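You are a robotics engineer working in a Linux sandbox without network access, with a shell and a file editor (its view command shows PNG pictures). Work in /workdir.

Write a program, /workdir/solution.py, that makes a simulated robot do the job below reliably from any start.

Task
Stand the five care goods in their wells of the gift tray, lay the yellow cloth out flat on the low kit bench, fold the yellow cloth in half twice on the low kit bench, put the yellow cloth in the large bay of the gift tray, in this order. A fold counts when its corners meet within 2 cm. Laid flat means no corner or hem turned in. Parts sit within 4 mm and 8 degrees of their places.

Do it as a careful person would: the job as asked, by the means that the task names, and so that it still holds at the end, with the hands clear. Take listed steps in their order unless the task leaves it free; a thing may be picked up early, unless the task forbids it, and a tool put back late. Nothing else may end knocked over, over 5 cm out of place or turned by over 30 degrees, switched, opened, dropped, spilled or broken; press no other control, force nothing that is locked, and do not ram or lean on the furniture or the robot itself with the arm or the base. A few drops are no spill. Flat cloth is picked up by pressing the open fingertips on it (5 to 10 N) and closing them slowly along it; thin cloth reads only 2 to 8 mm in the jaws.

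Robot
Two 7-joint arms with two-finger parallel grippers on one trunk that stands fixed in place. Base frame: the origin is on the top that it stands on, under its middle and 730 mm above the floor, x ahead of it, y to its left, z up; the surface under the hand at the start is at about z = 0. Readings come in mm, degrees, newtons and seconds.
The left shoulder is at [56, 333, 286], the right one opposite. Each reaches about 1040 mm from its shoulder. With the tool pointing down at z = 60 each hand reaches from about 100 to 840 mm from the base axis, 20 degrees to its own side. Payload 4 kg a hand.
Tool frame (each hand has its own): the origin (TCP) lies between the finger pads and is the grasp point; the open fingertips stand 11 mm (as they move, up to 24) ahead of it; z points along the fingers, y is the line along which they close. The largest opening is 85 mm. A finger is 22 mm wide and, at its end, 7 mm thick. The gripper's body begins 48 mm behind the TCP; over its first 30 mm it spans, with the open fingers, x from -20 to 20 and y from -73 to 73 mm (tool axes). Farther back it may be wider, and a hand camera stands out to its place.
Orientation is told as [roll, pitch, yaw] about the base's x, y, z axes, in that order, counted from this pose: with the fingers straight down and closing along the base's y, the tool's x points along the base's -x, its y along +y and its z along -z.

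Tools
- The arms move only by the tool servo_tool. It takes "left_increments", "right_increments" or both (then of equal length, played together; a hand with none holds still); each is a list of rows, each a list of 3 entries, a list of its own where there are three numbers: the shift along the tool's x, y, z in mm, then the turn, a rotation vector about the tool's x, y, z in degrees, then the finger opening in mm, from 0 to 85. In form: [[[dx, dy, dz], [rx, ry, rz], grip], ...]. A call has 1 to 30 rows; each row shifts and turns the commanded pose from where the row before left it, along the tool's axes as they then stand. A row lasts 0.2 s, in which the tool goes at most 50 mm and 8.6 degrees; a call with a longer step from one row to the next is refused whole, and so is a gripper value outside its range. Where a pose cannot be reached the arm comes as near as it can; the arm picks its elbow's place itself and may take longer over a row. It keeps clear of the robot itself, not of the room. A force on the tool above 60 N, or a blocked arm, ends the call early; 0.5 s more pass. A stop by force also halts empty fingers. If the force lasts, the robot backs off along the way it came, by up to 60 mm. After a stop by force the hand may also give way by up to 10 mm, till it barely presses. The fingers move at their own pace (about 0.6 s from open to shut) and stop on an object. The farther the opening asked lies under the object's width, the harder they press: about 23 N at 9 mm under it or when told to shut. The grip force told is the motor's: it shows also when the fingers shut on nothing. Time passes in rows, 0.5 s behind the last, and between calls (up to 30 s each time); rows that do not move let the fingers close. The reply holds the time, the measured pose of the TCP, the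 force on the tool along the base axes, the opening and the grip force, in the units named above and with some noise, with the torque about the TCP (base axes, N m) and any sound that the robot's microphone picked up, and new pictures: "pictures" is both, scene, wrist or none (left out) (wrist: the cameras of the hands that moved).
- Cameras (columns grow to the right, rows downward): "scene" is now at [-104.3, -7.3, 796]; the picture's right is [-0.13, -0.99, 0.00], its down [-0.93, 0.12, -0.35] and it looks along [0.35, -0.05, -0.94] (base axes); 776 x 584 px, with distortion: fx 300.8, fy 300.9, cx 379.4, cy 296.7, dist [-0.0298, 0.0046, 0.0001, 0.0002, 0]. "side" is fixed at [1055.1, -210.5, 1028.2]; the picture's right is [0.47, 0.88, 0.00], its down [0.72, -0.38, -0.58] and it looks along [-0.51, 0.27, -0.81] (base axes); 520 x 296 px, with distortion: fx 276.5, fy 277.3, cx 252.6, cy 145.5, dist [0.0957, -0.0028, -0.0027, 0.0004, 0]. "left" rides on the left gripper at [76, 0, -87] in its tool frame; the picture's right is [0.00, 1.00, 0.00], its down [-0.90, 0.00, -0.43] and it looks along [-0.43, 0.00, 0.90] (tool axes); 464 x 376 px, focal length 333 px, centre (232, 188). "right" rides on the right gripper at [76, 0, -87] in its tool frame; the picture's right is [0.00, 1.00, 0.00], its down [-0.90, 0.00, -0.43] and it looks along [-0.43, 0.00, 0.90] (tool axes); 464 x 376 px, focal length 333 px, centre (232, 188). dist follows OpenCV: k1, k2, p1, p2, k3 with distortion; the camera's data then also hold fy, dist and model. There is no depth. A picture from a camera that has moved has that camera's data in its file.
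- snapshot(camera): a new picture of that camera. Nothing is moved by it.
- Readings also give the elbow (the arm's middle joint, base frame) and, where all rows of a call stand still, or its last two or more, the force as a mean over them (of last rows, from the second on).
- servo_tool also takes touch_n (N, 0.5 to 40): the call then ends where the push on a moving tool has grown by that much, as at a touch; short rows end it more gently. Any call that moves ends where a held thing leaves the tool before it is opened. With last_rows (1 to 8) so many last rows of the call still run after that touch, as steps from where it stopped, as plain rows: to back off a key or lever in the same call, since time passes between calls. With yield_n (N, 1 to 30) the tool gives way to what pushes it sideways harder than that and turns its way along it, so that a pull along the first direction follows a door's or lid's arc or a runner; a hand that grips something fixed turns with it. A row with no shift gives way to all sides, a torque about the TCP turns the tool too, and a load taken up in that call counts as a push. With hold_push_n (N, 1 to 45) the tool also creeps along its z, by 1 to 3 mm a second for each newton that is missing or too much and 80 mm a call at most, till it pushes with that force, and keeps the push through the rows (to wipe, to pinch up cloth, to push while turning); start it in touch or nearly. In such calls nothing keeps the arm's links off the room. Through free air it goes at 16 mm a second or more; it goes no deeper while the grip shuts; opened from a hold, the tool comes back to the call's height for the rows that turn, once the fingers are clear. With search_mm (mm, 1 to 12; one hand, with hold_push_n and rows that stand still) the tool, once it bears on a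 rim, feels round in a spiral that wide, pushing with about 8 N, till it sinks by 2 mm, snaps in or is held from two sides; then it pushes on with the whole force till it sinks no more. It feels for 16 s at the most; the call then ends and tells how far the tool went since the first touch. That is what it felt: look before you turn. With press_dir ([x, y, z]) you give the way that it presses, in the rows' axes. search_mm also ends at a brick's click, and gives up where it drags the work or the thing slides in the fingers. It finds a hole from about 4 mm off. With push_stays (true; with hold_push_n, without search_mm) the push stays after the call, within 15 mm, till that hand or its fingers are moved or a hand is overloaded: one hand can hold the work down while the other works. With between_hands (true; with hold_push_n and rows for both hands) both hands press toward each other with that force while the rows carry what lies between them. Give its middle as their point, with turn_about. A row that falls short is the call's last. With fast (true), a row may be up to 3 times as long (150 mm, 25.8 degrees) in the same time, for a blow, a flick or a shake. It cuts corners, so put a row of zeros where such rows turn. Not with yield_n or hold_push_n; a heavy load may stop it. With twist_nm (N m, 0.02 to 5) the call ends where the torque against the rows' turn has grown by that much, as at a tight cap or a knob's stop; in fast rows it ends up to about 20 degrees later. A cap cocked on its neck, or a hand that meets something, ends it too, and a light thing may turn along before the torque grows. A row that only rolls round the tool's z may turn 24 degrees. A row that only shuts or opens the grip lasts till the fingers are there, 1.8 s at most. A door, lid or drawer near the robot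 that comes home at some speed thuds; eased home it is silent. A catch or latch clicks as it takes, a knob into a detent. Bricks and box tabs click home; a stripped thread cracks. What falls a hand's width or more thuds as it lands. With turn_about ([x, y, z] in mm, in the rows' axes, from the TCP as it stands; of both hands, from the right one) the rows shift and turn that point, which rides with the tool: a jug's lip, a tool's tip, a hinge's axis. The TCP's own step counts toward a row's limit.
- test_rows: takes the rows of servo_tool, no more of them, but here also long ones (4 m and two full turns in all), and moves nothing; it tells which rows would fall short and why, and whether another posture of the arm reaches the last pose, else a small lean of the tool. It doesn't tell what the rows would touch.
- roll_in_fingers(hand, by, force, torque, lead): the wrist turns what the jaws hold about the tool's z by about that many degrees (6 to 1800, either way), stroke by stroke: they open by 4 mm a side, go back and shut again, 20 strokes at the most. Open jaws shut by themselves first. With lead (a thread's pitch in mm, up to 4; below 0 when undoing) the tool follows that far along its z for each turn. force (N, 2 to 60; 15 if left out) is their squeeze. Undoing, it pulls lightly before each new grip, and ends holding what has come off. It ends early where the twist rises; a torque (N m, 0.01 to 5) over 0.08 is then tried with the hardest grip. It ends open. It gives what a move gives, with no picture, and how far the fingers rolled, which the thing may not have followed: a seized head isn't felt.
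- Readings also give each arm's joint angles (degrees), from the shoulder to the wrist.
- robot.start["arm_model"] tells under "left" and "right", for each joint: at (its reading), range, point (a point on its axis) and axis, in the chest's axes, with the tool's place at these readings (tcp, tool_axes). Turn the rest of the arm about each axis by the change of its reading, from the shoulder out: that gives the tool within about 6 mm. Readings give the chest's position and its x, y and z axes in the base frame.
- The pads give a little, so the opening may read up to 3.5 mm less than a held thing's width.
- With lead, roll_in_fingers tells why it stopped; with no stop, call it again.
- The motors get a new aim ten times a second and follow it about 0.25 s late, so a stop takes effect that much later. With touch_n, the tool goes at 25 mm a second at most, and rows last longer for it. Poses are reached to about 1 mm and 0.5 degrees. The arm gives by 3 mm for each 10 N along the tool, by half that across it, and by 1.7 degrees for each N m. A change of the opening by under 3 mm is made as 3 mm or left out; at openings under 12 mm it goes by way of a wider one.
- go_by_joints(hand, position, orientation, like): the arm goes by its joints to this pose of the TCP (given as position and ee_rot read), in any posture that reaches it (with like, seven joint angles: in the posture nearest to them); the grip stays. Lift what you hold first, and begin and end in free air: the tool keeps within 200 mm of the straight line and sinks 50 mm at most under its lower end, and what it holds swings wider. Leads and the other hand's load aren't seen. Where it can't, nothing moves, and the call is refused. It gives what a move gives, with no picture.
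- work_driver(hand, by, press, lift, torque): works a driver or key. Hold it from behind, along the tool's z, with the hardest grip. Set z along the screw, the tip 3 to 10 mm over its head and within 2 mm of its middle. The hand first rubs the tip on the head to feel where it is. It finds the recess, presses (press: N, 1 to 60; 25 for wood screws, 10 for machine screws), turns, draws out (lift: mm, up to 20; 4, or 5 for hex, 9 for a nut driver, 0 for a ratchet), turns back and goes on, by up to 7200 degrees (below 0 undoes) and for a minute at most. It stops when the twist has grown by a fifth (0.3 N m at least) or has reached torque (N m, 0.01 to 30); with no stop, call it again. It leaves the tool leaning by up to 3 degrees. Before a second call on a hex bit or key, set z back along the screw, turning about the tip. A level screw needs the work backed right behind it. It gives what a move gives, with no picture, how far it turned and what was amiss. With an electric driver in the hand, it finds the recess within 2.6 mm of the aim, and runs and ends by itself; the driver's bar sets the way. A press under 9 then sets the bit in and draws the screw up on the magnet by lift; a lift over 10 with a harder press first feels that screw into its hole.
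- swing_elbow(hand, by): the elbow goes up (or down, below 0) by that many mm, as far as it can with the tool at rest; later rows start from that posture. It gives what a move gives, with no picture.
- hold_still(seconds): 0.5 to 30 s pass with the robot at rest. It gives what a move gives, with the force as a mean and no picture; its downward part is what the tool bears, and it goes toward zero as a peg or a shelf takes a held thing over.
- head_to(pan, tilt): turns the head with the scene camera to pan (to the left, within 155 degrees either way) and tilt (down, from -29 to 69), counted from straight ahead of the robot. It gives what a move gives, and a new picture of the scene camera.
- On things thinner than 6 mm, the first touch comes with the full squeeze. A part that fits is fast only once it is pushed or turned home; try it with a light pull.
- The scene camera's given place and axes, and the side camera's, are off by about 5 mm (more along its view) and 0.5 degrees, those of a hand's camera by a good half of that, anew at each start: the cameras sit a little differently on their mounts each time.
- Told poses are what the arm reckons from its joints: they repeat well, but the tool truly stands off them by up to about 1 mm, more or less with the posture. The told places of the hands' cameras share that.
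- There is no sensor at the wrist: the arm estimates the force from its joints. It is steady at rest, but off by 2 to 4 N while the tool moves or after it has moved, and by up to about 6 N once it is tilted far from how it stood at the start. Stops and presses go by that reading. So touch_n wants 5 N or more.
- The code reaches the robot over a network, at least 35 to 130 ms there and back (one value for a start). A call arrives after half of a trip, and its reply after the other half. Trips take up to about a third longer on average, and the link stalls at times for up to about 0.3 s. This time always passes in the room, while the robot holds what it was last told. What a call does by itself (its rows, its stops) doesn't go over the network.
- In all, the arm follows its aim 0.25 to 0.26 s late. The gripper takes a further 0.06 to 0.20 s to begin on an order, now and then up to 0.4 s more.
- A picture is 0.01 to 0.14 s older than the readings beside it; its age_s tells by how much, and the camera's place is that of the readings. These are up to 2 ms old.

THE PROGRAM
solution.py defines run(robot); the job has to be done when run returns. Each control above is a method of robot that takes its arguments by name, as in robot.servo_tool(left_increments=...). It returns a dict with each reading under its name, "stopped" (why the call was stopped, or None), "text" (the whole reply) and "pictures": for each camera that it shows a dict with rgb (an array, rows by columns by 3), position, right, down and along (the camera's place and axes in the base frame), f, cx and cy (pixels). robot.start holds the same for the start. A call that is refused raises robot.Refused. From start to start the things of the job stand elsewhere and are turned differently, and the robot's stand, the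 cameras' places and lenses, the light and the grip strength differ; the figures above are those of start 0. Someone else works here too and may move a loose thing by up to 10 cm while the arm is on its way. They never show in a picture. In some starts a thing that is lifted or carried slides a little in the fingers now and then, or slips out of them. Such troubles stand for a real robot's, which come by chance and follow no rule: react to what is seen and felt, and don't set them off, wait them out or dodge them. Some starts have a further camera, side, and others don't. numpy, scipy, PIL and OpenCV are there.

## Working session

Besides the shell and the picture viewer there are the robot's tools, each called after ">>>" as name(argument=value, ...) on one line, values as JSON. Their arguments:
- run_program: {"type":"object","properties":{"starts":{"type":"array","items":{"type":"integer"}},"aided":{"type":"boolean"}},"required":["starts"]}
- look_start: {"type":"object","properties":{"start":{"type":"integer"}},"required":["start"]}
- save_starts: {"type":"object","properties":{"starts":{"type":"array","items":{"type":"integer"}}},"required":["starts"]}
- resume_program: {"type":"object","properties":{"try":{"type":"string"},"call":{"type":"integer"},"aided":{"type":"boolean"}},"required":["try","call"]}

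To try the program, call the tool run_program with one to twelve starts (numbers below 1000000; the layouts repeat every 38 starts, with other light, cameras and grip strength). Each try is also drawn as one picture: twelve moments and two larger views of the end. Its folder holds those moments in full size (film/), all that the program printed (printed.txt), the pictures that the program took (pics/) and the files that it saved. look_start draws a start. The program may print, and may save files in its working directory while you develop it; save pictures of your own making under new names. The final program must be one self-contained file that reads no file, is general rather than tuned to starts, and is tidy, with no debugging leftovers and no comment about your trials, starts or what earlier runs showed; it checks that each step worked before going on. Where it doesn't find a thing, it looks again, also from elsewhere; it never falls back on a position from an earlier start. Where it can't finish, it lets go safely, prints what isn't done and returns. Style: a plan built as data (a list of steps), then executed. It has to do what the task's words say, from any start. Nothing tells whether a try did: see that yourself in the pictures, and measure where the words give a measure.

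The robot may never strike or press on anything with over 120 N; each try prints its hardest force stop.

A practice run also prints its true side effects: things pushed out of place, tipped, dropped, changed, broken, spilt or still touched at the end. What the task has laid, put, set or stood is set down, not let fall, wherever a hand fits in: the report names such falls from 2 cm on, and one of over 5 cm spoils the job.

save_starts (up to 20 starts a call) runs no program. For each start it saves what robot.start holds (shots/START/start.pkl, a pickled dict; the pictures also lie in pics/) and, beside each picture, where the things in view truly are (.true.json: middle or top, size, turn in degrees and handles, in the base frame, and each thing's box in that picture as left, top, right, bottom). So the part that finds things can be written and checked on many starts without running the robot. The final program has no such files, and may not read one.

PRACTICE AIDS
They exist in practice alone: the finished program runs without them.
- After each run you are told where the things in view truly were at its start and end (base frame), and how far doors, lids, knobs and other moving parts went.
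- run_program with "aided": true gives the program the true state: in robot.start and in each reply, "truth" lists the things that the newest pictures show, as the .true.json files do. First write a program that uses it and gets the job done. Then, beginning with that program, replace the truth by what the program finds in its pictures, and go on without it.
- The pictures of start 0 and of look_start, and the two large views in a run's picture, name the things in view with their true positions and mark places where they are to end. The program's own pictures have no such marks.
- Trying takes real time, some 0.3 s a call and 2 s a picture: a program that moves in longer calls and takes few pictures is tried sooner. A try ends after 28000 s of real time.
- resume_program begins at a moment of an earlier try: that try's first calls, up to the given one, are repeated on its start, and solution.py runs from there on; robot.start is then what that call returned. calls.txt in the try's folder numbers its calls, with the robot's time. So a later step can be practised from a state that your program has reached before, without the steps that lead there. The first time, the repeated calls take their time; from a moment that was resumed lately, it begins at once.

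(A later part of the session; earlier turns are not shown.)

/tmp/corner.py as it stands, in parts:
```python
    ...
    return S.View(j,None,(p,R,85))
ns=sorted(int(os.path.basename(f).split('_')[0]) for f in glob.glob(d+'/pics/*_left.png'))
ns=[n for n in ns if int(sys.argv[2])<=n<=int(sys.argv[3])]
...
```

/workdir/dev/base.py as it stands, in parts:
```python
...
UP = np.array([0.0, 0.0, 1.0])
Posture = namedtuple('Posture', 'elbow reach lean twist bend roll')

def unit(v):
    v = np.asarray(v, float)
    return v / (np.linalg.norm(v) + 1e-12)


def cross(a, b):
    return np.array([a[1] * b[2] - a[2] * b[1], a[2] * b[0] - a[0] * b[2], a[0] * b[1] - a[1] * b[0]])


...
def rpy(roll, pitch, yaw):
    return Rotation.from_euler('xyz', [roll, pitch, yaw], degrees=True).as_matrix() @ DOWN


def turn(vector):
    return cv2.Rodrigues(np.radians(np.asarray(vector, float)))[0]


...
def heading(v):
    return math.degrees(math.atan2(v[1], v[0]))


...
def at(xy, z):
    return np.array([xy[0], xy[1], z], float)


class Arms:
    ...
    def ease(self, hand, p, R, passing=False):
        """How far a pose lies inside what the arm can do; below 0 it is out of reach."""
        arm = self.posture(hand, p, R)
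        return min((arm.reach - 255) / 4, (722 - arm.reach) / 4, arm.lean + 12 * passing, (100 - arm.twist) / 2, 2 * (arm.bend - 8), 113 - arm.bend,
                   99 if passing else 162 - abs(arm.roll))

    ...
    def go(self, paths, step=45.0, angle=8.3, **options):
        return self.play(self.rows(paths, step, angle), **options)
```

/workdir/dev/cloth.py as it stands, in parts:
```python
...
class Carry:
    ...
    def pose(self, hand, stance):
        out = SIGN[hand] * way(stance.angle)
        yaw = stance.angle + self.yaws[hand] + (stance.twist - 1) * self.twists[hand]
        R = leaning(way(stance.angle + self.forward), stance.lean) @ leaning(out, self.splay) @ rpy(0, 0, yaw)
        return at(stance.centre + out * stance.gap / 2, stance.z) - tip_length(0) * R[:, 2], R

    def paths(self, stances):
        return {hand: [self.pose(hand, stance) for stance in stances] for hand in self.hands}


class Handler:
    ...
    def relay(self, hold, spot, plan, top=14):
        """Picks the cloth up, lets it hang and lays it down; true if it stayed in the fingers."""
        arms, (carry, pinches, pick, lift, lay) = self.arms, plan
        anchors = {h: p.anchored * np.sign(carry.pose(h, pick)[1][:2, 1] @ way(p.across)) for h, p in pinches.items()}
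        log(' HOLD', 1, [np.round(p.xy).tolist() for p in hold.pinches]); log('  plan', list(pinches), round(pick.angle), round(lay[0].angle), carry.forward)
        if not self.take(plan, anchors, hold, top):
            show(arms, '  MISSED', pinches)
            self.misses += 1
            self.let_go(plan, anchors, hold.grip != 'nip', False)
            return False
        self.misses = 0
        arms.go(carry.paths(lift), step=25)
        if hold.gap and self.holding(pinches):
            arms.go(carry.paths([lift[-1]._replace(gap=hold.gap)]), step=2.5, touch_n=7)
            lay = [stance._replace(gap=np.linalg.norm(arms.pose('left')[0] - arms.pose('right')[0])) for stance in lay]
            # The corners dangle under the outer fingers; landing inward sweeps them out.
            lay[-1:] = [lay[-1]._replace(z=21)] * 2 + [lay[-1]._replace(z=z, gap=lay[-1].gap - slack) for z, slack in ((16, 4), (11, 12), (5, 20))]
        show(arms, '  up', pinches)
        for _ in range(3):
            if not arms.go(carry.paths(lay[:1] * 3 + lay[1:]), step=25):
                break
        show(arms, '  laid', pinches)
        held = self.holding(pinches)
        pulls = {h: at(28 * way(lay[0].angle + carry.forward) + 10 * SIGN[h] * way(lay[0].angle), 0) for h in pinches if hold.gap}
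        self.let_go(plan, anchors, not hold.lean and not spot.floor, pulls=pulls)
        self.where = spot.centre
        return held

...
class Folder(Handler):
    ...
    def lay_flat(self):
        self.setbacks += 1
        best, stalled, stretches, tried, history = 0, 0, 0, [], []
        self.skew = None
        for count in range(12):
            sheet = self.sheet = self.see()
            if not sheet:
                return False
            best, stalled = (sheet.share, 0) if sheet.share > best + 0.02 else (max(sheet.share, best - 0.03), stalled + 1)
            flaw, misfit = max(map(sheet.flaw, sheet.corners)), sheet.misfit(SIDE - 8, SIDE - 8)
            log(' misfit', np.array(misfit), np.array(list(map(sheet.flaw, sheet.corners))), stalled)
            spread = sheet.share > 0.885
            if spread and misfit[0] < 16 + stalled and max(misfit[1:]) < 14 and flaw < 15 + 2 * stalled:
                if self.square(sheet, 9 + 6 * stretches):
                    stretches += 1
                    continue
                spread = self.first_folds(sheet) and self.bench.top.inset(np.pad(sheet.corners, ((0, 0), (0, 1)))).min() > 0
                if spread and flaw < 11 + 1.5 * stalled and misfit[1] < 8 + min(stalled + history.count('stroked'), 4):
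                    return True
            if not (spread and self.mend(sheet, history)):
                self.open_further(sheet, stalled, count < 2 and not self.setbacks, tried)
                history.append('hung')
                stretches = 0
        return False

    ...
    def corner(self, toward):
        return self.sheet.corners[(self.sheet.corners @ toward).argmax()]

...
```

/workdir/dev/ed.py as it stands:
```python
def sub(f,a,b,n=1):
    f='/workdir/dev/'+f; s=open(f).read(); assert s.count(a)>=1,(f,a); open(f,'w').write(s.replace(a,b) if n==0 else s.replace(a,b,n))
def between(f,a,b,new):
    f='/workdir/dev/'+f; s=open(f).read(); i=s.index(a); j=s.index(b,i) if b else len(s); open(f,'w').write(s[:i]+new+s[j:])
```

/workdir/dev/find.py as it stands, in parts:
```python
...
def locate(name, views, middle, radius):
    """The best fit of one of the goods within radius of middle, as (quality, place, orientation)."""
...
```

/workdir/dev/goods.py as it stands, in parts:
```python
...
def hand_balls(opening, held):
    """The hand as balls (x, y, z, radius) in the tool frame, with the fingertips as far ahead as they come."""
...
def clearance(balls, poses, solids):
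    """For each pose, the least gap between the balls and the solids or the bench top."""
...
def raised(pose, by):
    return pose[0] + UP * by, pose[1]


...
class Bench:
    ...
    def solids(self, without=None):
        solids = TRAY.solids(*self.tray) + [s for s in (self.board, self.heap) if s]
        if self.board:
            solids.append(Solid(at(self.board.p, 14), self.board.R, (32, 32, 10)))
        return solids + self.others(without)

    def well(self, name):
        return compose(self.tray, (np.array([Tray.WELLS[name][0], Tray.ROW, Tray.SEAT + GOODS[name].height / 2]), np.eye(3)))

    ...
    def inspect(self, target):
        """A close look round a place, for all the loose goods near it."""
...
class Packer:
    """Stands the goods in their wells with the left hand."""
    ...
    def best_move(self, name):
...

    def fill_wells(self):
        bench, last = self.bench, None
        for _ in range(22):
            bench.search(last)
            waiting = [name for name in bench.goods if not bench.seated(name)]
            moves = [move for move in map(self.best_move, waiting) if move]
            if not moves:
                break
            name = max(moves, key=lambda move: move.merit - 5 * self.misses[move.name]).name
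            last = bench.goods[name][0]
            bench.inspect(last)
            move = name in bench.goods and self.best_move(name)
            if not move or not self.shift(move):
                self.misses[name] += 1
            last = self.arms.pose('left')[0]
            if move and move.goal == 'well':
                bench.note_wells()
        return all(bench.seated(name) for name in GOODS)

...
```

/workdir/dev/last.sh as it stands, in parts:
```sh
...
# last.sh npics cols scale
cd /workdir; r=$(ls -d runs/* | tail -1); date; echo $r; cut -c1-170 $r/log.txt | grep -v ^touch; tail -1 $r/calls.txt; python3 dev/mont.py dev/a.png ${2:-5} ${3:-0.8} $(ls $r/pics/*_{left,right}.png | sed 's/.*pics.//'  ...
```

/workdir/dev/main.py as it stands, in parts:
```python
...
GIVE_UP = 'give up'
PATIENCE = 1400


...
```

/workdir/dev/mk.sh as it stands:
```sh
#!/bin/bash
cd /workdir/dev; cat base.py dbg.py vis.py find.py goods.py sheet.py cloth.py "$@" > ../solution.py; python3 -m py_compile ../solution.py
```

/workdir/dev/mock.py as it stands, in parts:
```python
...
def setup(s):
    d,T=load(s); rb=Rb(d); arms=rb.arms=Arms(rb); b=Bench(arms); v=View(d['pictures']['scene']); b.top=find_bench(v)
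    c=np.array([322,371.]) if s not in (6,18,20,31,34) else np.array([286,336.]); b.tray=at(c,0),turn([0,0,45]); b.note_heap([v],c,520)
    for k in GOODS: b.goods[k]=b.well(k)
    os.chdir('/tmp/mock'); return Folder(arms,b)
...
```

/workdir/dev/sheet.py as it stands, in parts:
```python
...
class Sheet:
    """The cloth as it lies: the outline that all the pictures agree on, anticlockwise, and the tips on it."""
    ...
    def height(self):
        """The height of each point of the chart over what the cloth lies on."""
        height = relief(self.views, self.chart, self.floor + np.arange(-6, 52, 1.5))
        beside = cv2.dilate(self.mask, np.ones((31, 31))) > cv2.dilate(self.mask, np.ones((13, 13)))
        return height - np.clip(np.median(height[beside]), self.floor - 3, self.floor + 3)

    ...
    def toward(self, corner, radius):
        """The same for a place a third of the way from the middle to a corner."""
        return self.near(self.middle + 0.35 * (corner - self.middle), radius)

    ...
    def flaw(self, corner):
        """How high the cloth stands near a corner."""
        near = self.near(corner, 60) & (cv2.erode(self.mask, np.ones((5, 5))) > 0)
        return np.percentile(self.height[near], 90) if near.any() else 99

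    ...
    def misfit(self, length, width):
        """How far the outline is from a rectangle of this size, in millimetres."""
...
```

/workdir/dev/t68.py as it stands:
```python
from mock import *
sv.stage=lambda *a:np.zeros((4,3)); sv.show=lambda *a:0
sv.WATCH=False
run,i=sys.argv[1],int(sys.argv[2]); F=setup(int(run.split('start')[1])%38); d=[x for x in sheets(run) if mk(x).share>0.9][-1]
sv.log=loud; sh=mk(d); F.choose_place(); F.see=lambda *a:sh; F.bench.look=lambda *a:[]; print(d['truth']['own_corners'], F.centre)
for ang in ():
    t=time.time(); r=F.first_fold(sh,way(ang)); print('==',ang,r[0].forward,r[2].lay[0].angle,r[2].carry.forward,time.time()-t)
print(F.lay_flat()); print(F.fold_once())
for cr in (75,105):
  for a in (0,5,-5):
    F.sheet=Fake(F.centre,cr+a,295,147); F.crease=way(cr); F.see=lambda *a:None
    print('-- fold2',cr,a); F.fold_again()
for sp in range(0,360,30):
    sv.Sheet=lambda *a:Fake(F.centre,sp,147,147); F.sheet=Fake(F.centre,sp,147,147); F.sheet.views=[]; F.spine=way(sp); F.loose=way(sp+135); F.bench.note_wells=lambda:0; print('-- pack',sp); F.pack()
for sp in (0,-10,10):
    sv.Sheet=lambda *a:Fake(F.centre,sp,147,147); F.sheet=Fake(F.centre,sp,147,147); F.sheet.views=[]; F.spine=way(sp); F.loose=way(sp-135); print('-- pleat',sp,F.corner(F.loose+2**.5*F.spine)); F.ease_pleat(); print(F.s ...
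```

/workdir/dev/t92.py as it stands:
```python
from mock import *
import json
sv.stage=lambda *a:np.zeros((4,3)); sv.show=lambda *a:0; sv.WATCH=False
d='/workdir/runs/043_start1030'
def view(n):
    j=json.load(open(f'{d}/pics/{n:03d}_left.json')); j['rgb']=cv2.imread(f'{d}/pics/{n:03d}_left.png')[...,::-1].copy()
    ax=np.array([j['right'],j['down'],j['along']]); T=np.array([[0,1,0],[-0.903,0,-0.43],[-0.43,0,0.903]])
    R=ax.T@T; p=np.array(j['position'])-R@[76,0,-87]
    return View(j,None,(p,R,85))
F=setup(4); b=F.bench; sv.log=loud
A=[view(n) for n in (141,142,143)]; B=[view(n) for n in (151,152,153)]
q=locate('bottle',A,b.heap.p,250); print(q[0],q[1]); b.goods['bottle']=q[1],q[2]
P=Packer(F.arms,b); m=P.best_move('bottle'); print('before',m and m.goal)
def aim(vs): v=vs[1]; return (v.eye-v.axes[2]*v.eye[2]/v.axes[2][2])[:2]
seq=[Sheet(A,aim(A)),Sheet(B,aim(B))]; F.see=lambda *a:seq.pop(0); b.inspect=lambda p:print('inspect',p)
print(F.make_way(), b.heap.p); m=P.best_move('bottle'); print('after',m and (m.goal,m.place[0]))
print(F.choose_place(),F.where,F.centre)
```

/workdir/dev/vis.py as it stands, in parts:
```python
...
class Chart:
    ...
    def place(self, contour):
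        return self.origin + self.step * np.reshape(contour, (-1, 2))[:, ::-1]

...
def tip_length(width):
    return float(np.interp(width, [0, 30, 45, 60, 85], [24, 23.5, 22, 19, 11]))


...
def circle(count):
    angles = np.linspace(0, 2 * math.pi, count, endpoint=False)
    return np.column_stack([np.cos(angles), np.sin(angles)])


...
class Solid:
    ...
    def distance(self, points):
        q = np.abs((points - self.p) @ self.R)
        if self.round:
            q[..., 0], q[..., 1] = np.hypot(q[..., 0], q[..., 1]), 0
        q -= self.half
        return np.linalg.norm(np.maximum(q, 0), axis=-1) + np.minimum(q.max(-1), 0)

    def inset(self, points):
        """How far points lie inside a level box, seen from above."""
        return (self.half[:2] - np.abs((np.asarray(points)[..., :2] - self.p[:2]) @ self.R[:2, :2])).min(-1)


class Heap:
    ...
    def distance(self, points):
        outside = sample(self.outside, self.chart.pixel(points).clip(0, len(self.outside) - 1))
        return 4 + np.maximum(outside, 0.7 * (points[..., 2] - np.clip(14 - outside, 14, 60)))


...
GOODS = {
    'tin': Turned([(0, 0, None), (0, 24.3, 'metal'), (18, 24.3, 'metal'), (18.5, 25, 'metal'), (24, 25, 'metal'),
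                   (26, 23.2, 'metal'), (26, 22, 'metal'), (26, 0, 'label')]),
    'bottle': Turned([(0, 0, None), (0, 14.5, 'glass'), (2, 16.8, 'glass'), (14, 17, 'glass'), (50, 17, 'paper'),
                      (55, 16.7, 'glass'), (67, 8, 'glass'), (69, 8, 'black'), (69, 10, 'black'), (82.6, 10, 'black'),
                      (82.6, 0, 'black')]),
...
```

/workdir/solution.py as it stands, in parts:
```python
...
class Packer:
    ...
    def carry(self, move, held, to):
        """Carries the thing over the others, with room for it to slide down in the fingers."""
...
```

View /tmp/b.png

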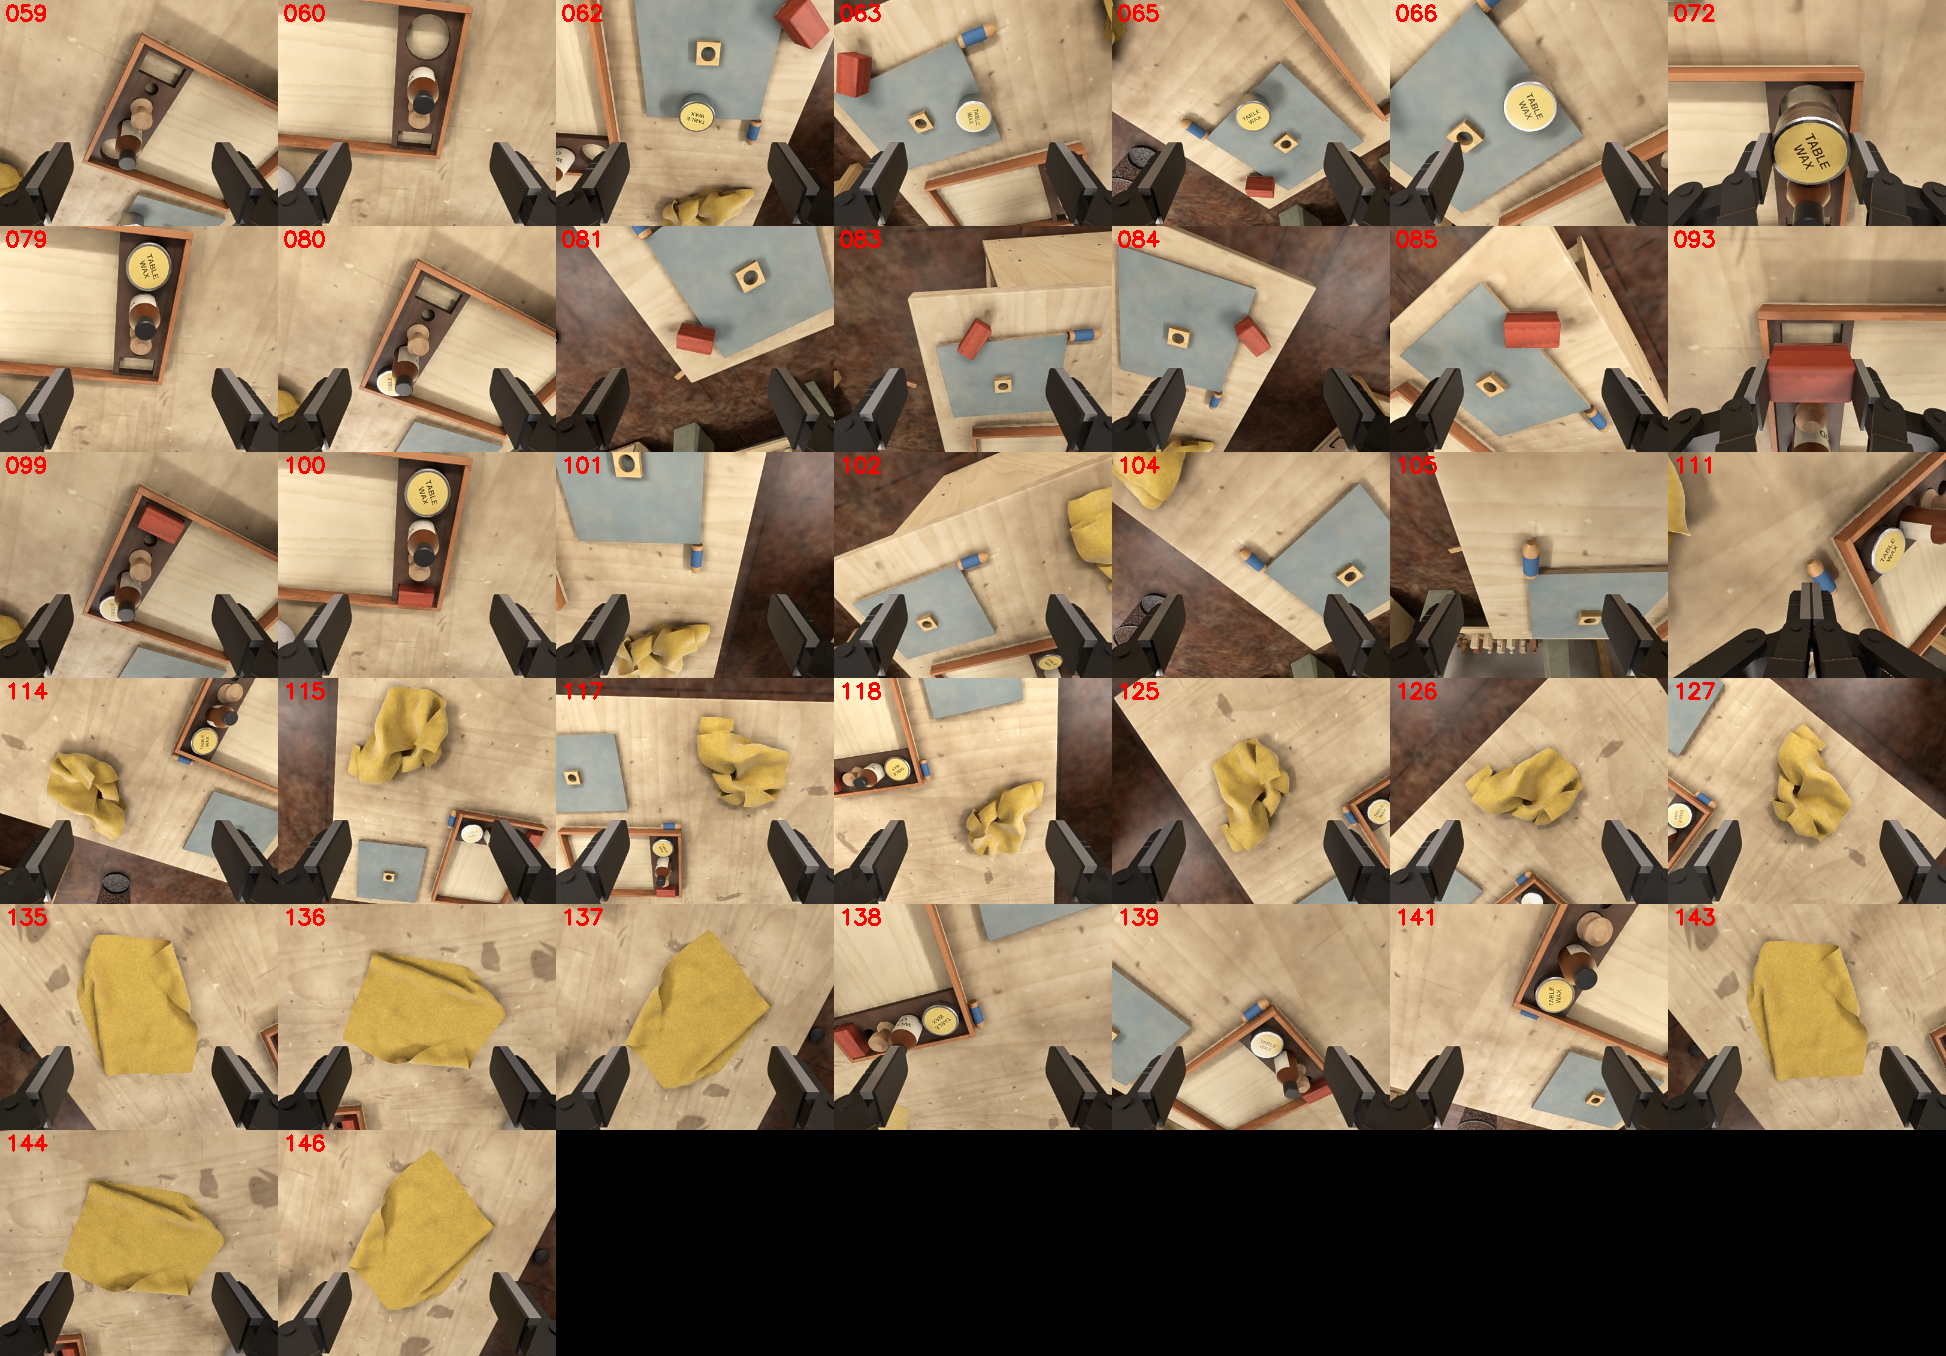

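```bash
cd /workdir/dev; export OMP_NUM_THREADS=1; python3 - <<'E'
from ed import *
sub('goods.py','''    def fill_wells(self):''','''    def pushes(self, name):
        """Strokes of the shut fingertips that slide a thing to where it has room: (merit, shift, poses)."""
        shape, (p, R), solids = GOODS[name], self.bench.goods[name], self.bench.solids(name)
        hull = shape.hull @ R.T
        rolls = shape.round and R[2, 2] < 0.5
        ways = [unit(at(sign * R[:, 2], 0)) for sign in (1, -1)] if rolls else [at(d, 0) for d in circle(12)]
        for along, length in itertools.product(ways, (50, 80, 120, 170)):
            gaps = [min(solid.distance(p + hull + far * along).min() for solid in solids) for far in np.linspace(0, length, 8)]
            if min(gaps) < min(gaps[0], 0) - 3 or gaps[-1] < 18 or self.bench.top.inset(p + length * along) < 50:
                continue
            for aside, yaw in itertools.product((0, -3, 3, -6, 6), range(0, 360, 90)):
                start = p + ((hull @ along).min() - 17) * along + aside * cross(UP, along)
                start = at(start, p[2] + hull[:, 2].min() + 5 + tip_length(0))
                poses = [(start + far * along, rpy(0, 0, heading(along) + yaw)) for far in np.linspace(0, length + 8, 8)]
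                gap = clearance(hand_balls(0, 0), poses, solids).min()
                if gap > 1 and min(self.arms.ease('left', *pose) for pose in poses) > 0:
                    yield min(gap, 3) + 0.1 * min(gaps[-1], 30) - 0.2 * abs(aside) - 0.02 * length, length * along, poses

    def nudge(self, name):
        """Pushes a thing away from what keeps the fingers off it; false if there is no way to."""
        arms, bench = self.arms, self.bench
        push = self.misses[name] < 6 and max(self.pushes(name), key=lambda push: push[0], default=None)
        if not push:
            return False
        _, shift, poses = push
        self.misses[name] += 2
        here = arms.pose('left')[0]
        arms.go({'left': [(at(here, max(here[2], 135)),), (at(poses[0][0], 135), poses[0][1], 0), raised(poses[0], 45)]})
        if not arms.go({'left': poses[:1]}, step=5, touch_n=8):
            arms.go({'left': poses[1:]}, step=4, touch_n=10)
        p = arms.pose('left')[0] - 4 * unit(shift)
        arms.go({'left': [(p,), (at(p, 135),), (None, None, 85)]}, step=20)
        bench.inspect(bench.goods[name][0] + shift / 2)
        return True

    def fill_wells(self):''')
sub('goods.py','''            if not moves:
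                break
''','''            if not moves:
                if any(map(self.nudge, waiting)):
                    continue
                break
''')
sub('cloth.py','''            if not sheet:
                return False
            best, stalled''','''            if not sheet or self.arms.now['clock'] > PATIENCE:
                return False
            best, stalled''')
sub('main.py','''PATIENCE = 1400
''','')
sub('base.py',"Posture = namedtuple","# Seconds after which the job isn't taken up again.\nPATIENCE = 2400\nPosture = namedtuple")
E
./mk.sh main.py; cat > t93.py <<'E'
exec(open('t92.py').read().split("F=setup")[0].replace('043_start1030','044_start2022'))
F=setup(8); b=F.bench; sv.log=loud
b.tray=np.array([323.,370,0]),turn([0,0,45])
for k in GOODS: b.goods[k]=b.well(k)
A=[view(n) for n in (138,139,141)]
q=locate('stick',A,np.array([486,368,0.]),60); print(q[0],q[1],q[2][:,2]); b.goods['stick']=q[1],q[2]
P=Packer(F.arms,b); m=P.best_move('stick'); print('before',m and m.goal)
t=time.time(); L=sorted(P.pushes('stick'),key=lambda p:-p[0]); print(len(L),time.time()-t)
for l in L[:4]: print(round(l[0],1),l[1].round(),l[2][0][0].round(),heading(l[2][0][1][:,0]))
b.inspect=lambda p:print('inspect',p); print(P.nudge('stick'))
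b.goods['stick']=q[1]+L[0][1],q[2]; m=P.best_move('stick'); print('after',m and (m.goal,m.place[0]))
E
python3 t93.py 2>&1 | cut -c1-200 | tail -12
```

```text
0.23977274552624664 [493.75406089 365.49574992  15.20804292] [ 0.72832545 -0.68089751  0.07694558]
before None
30 0.06815171241760254
4.4 [ 58. -55.   0.] [464. 393.  35.] 136.92758382109528
4.4 [ 58. -55.   0.] [464. 393.  35.] -43.07241617890471
3.8 [ 58. -55.   0.] [466. 396.  35.] 136.92758382109528
3.8 [ 58. -55.   0.] [466. 396.  35.] -133.07241617890472
inspect [522.97370647 338.17886298  15.20804292]
True
after ('stand', array([521.95324945, 122.28651207,  36.49302178]))
```

```bash
cd /workdir; cat > /tmp/f3.py <<'E'
exec(open('/tmp/corner.py').read().split("ns=sorted")[0])
T=[(float(l.split()[1]),int(l.split()[0])) for l in open(d+'/calls.txt') if l[0].isdigit()]
ns=sorted(int(os.path.basename(f).split('_')[0]) for f in glob.glob(d+'/pics/*_left.png'))
print(len(T),ns[-1])
ims=[]
for i in range(len(ns)-2):
    g=ns[i:i+3]
    if g[2]-g[0]>3 or (i and g[0]-ns[i-1]<4) or g[0]<150: continue
    vs=[view(n) for n in g]; v=vs[1]; aim=(v.eye-v.axes[2]*v.eye[2]/v.axes[2][2])[:2]
    fl=8 if aim[1]>250 else 0
    if v.eye[2]>370: continue
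    sh=S.Sheet(vs,aim,fl)
    if sh.share<0.2 or sh.share>0.56: continue
    L=295 if sh.share>0.4 else 147.5
    print(g[0],fl,round(sh.share,3),np.round(sh.misfit(L,147.5),1),np.round([sh.flaw(c) for c in sh.corners],1),np.linalg.norm(sh.corners-np.roll(sh.corners,-1,0),axis=1).round(1),[round(np.percentile(sh.height[sh.toward(c,38)],90),1) for c in sh.corners] if fl else '')
    im=vs[1].rgb[...,::-1].astype('u1').copy(); cv2.putText(im,str(g[0]),(5,25),0,1,(0,0,255),2); ims.append(im)
while len(ims)%4: ims.append(0*ims[0])
cv2.imwrite(sys.argv[2],np.vstack([np.hstack(ims[i:i+4]) for i in range(0,len(ims),4)]))
E
python3 /tmp/f3.py runs/044_start2034 /tmp/c.png > /tmp/o1 & python3 /tmp/f3.py runs/044_start2025 /tmp/d.png > /tmp/o2; wait; cat /tmp/o1 /tmp/o2 | sed 's/np.float64//g'
```

```text
582 644
198 0 0.226 [148.7  14.1  15.9] [35.  28.3 37.6 44.4] [258.1  88.8 296.2  61.9] 
271 0 0.272 [139.4  13.5  12.5] [26.2 20.1 48.1 37.4] [286.9 106.8 266.5  73.3] 
397 0 0.268 [142.4  14.6  13.6] [16.7 47.9 40.  28.9] [288.6 106.4 289.9  62.5] 
480 0 0.284 [178.3  48.1  17.5] [48.5 35.6 -1.5 38. ] [220.8 130.9 325.8  94.6] 
571 0 0.477 [7.6 2.8 4.1] [43.1 51.9 45.3 51.9] [294.  143.1 287.4 141.9] 
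598 0 0.239 [6.1 6.2 3.7] [48.6 48.  42.6 51.1] [148.3 141.4 143.8 145. ] 
613 0 0.231 [10.8  3.9  5.5] [51.7 50.4 48.  50.2] [143.6 141.1 136.7 145.8] 
630 8 0.239 [7.9 5.4 3.6] [41.5 40.4 33.7 44.9] [141.4 151.1 139.6 146.4] [(43.5), (38.6), (40.9), (45.8)]
640 8 0.238 [7.  4.5 2.6] [42.9 45.  42.2 42.2] [140.5 151.5 141.3 144.3] [(37.2), (40.8), (42.1), (43.0)]
691 757
211 0 0.484 [5.9 2.9 4. ] [0.4 6.3 1.6 3.6] [289.1 146.7 290.7 142.7] 
242 0 0.249 [5.5 2.7 2.3] [ 2.6  4.8 10.9  9.8] [142.  150.2 147.  149.5] 
260 8 0.241 [11.3  2.7  2.4] [ 9.2 12.1  9.3  8.2] [136.2 149.2 144.8 149.3] [(11.9), (13.2), (6.4), (3.5)]
271 8 0.24 [11.7  2.4  2.2] [8.3 9.6 8.3 6.9] [135.8 148.1 144.9 149.9] [(11.0), (11.4), (5.4), (2.8)]
292 8 0.235 [10.5  3.9  2.9] [48.9 43.3 25.9 26.8] [137.  144.9 144.  147.1] [(30.8), (38.2), (27.6), (26.6)]
463 0 0.488 [5.9 5.5 4.4] [3.8 1.3 5.8 3.1] [297.9 145.9 292.5 141.6] 
492 0 0.253 [ 6.9 11.4  6.6] [ 9.5 10.8 14.8 10.7] [154.4 145.9 149.8 145.6] 
506 0 0.248 [5.8 9.1 5.7] [10.7  9.4  9.4 15.8] [148.7 153.3 143.9 144.2] 
523 8 0.239 [ 8.1 10.9  6.9] [ 6.1 19.4  8.8 13.8] [139.8 153.5 139.4 147.5] [(6.6), (18.4), (11.9), (9.6)]
534 8 0.238 [ 9.  11.3  8.2] [ 6.8 16.7  7.9 14.3] [138.5 151.8 141.3 148.4] [(7.6), (16.6), (11.4), (9.5)]
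696 0 0.478 [6.8 8.1 5.6] [11.   1.1  5.3  8.1] [143.7 288.2 142.6 295.7] 
725 0 0.252 [ 2.9 13.4  8. ] [ 8.5 10.6 12.5 22.1] [147.5 148.3 150.4 147.2] 
742 8 0.244 [6.  6.6 4.4] [14.6  7.   8.5  9.3] [141.5 149.3 147.3 147. ] [(13.3), (5.7), (3.9), (7.8)]
752 8 0.243 [4.9 7.2 4.7] [14.3  7.4  7.2  9.2] [142.6 147.1 146.4 147.4] [(13.0), (6.8), (4.1), (7.6)]
```

View /tmp/c.png

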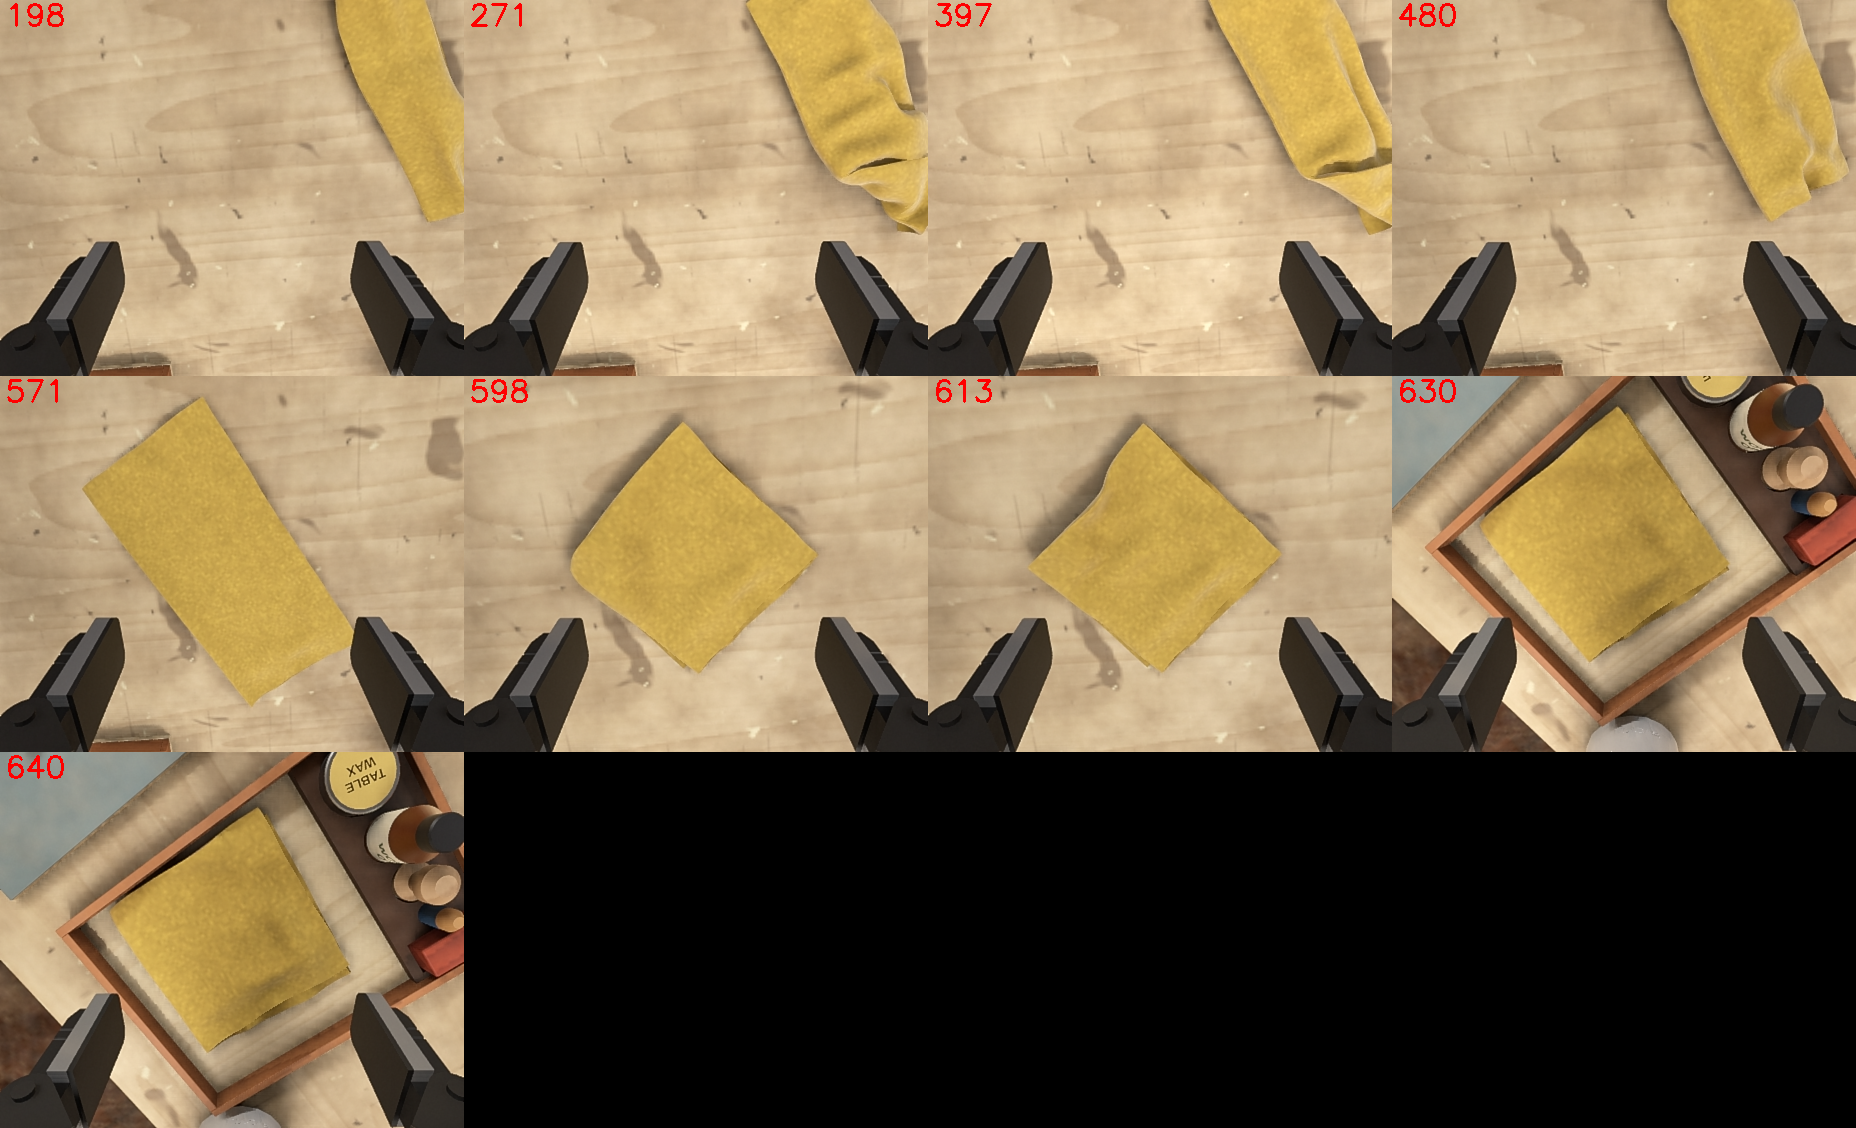

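```bash
cd /workdir; awk '$2>425 && $2<497' runs/044_start2034/calls.txt | cut -c1-200; echo; awk '$2>1422 && $2<1492' runs/044_start2034/calls.txt | cut -c1-200 | awk '{printf "%s ", $2}'; ls runs/044_start2034/film; grep -n "def go\b" -A42 dev/base.py; grep -n "def play" -A22 dev/base.py
```

```text
141 427.3 s servo_tool
142 430.5 s servo_tool
143 434.4 s servo_tool
144 438.2 s servo_tool
145 443.8 s servo_tool
146 447.1 s servo_tool
147 448.6 s servo_tool
148 449.6 s servo_tool
149 451.6 s servo_tool
150 458.8 s servo_tool
151 460.0 s servo_tool
152 464.5 s servo_tool
153 466.9 s servo_tool
154 468.4 s servo_tool
155 470.4 s servo_tool
156 471.2 s servo_tool
157 473.6 s servo_tool
158 476.6 s servo_tool
159 480.5 s servo_tool
160 484.4 s servo_tool
161 487.1 s servo_tool
162 491.0 s servo_tool
163 494.8 s servo_tool

1424.3 1427.7 1431.6 1435.5 1438.6 1442.4 1444.0 1445.1 1447.0 1454.5 1456.0 1461.8 1468.2 1469.8 1471.6 1472.5 1478.9 1483.5 1487.6 1491.4 00_0s.png
01_52s.png
02_92s.png
03_164s.png
04_266s.png
05_377s.png
06_587s.png
07_771s.png
08_958s.png
09_1191s.png
10_1395s.png
11_1692s.png
193:    def go(self, paths, step=45.0, angle=8.3, **options):
194-        return self.play(self.rows(paths, step, angle), **options)
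180:    def play(self, rows, pictures=None, **options):
181-        total = len(next(iter(rows.values())))
182-        for i in range(0, total, 30):
183-            part = {h + '_increments': r[i:i + 30] for h, r in rows.items()}
184-            if pictures and i + 30 >= total:
185-                part['pictures'] = pictures
186-            self.now = self.robot.servo_tool(**part, **options)
187-            for hand, r in rows.items():
188-                self.grip[hand] = r[min(i + 30, total) - 1][2]
189-            if self.now['stopped']:
190-                break
191-        return self.now['stopped']
192-
193-    def go(self, paths, step=45.0, angle=8.3, **options):
194-        return self.play(self.rows(paths, step, angle), **options)
```

View /workdir/runs/044_start2034/film.png

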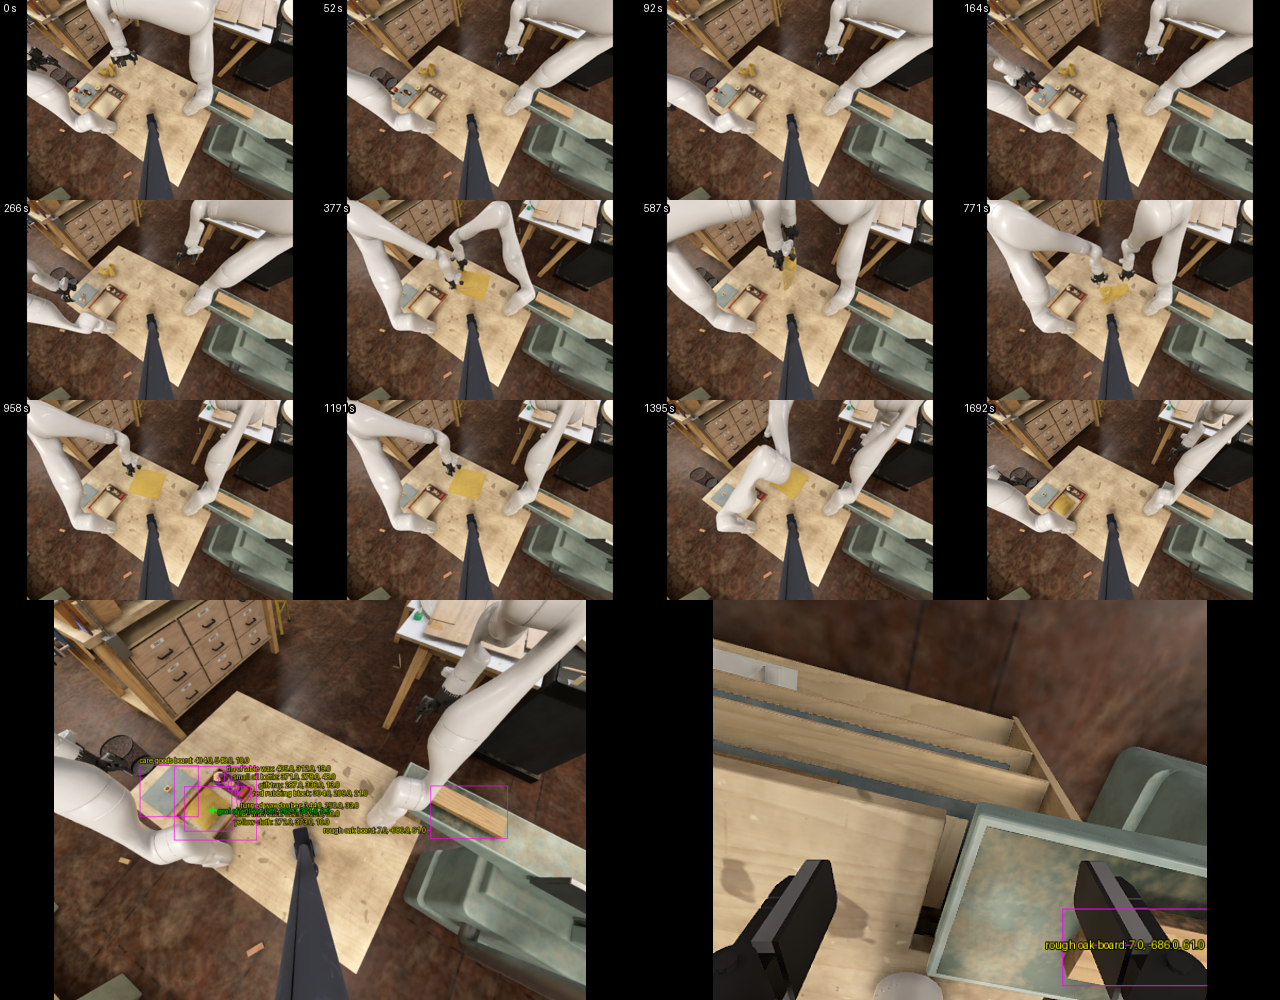

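```bash
cd /workdir; cat runs/04[0-2]_*/trace.txt runs/03[5-9]_*/trace.txt | grep '|l.*|r' | sed 's/.*q\[[^]]*\]//' | sed 's/[0-9.]\+/N/g' | sort | uniq -c | sort -rn | head -12; grep -n "def reached" -A5 dev/base.py; grep -n "def rows" -A32 dev/base.py
```

```text
    955    
    280  ['hold_push_n']  
    138  ['touch_n']  stopped in row N (right hand): the force on the tool changed by as much as was asked; the 
    118  ['touch_n']  stopped in row N (left hand): the force on the tool changed by as much as was asked; the c
     25  ['touch_n']  
      6   ['right', 'left'] 
      6    stopped in row N (right hand): the held thing left the tool; the commanded pose is now the
      1    stopped in row N (left hand): the held thing left the tool; the commanded pose is now the 
      1    stopped in row N (left hand): the arm was blocked; the commanded pose is now the measured
109:    def reached(self, hand, pose):
110-        p, R = self.pose(hand)
111-        return np.linalg.norm(p - pose[0]) < 6 and np.linalg.norm(turn_of(R.T @ pose[1])) < 4
112-
113-    def go_by_joints(self, hand, p, R):
114-        """Goes to a pose high in the air, in the arm's usual posture."""
164:    def rows(self, paths, step, angle):
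165-        legs = {h: self.legs(h, stops) for h, stops in paths.items()}
166-        counts = np.max([[max(1, math.ceil(np.linalg.norm(l[2]) / step),
167-                              math.ceil(math.hypot(np.linalg.norm(l[3]), l[4]) / angle)) for l in ls]
168-                         for ls in legs.values()], axis=0)
169-        rows = {}
170-        for hand, ls in legs.items():
171-            rows[hand] = []
172-            for (_, R, shift, swing, twist, grip), n in zip(ls, counts):
173-                before = R
174-                for i in range(1, n + 1):
175-                    after = turn(swing * i / n) @ R @ turn([0, 0, twist * i / n])
176-                    rows[hand].append([(before.T @ shift / n).tolist(), turn_of(before.T @ after).tolist(), float(grip)])
177-                    before = after
178-        return rows
179-
180-    def play(self, rows, pictures=None, **options):
181-        total = len(next(iter(rows.values())))
182-        for i in range(0, total, 30):
183-            part = {h + '_increments': r[i:i + 30] for h, r in rows.items()}
184-            if pictures and i + 30 >= total:
185-                part['pictures'] = pictures
186-            self.now = self.robot.servo_tool(**part, **options)
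187-            for hand, r in rows.items():
188-                self.grip[hand] = r[min(i + 30, total) - 1][2]
189-            if self.now['stopped']:
190-                break
191-        return self.now['stopped']
192-
193-    def go(self, paths, step=45.0, angle=8.3, **options):
194-        return self.play(self.rows(paths, step, angle), **options)
```

```bash
cd /workdir/dev; export OMP_NUM_THREADS=1; python3 - <<'E'
from ed import *
sub('cloth.py','''        for _ in range(3):
            if not arms.go(carry.paths(lay[:1] * 3 + lay[1:]), step=25):
                break
''','''        rest = lay[:1] * 3 + lay[1:]
        for _ in range(3):
            if not arms.go(carry.paths(rest), step=25):
                height = min(arms.pose(hand)[0][2] for hand in pinches) - tip_length(0)
                if height < lay[-1].z + 30:
                    break
                rest = [stance for stance in lay if stance.z < height - 5]
''')
sub('goods.py','''            if not moves:
                if any(map(self.nudge, waiting)):
                    continue
                break
''','''            if self.arms.now['clock'] > PATIENCE:
                break
            if not moves:
                if any(map(self.nudge, waiting)):
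                    continue
                break
''')
sub('base.py','PATIENCE = 2400','PATIENCE = 3000')
E
./mk.sh main.py; python3 t68.py 040_start77 2 2>&1 | tail -3 | cut -c1-200 & python3 t93.py 2>&1 | tail -2; wait; python3 fin.py ../solution.py | tail -3; cp ../solution.py final_045.py; sed -i 's/^PATIENCE = 3000/PATIENCE = 880/' ../solution.py; diff ../solution.py final_045.py; diff final_044.py final_045.py | grep -c '^[<>]'; python3 -c "
import sys; sys.path.insert(0,'/workdir'); import solution; print(solution.PATIENCE)"
```

```text
True
after ('stand', array([521.95324945, 122.28651207,  36.49302178]))
 HOLD 1 [[451.0, -35.0]]
  plan ['left'] 10 10 0.0
[0.98480775 0.17364818] [-0.57357644 -0.81915204]
unused def run
undefined set()
2060 lines; longest 136 over 130: 22
18c18
< PATIENCE = 880
---
> PATIENCE = 3000
52
880
```

```bash
cd /workdir; sed -i 's/^PATIENCE = 880/PATIENCE = 950/' solution.py; diff solution.py dev/final_045.py
```

```text
18c18
< PATIENCE = 950
---
> PATIENCE = 3000
```

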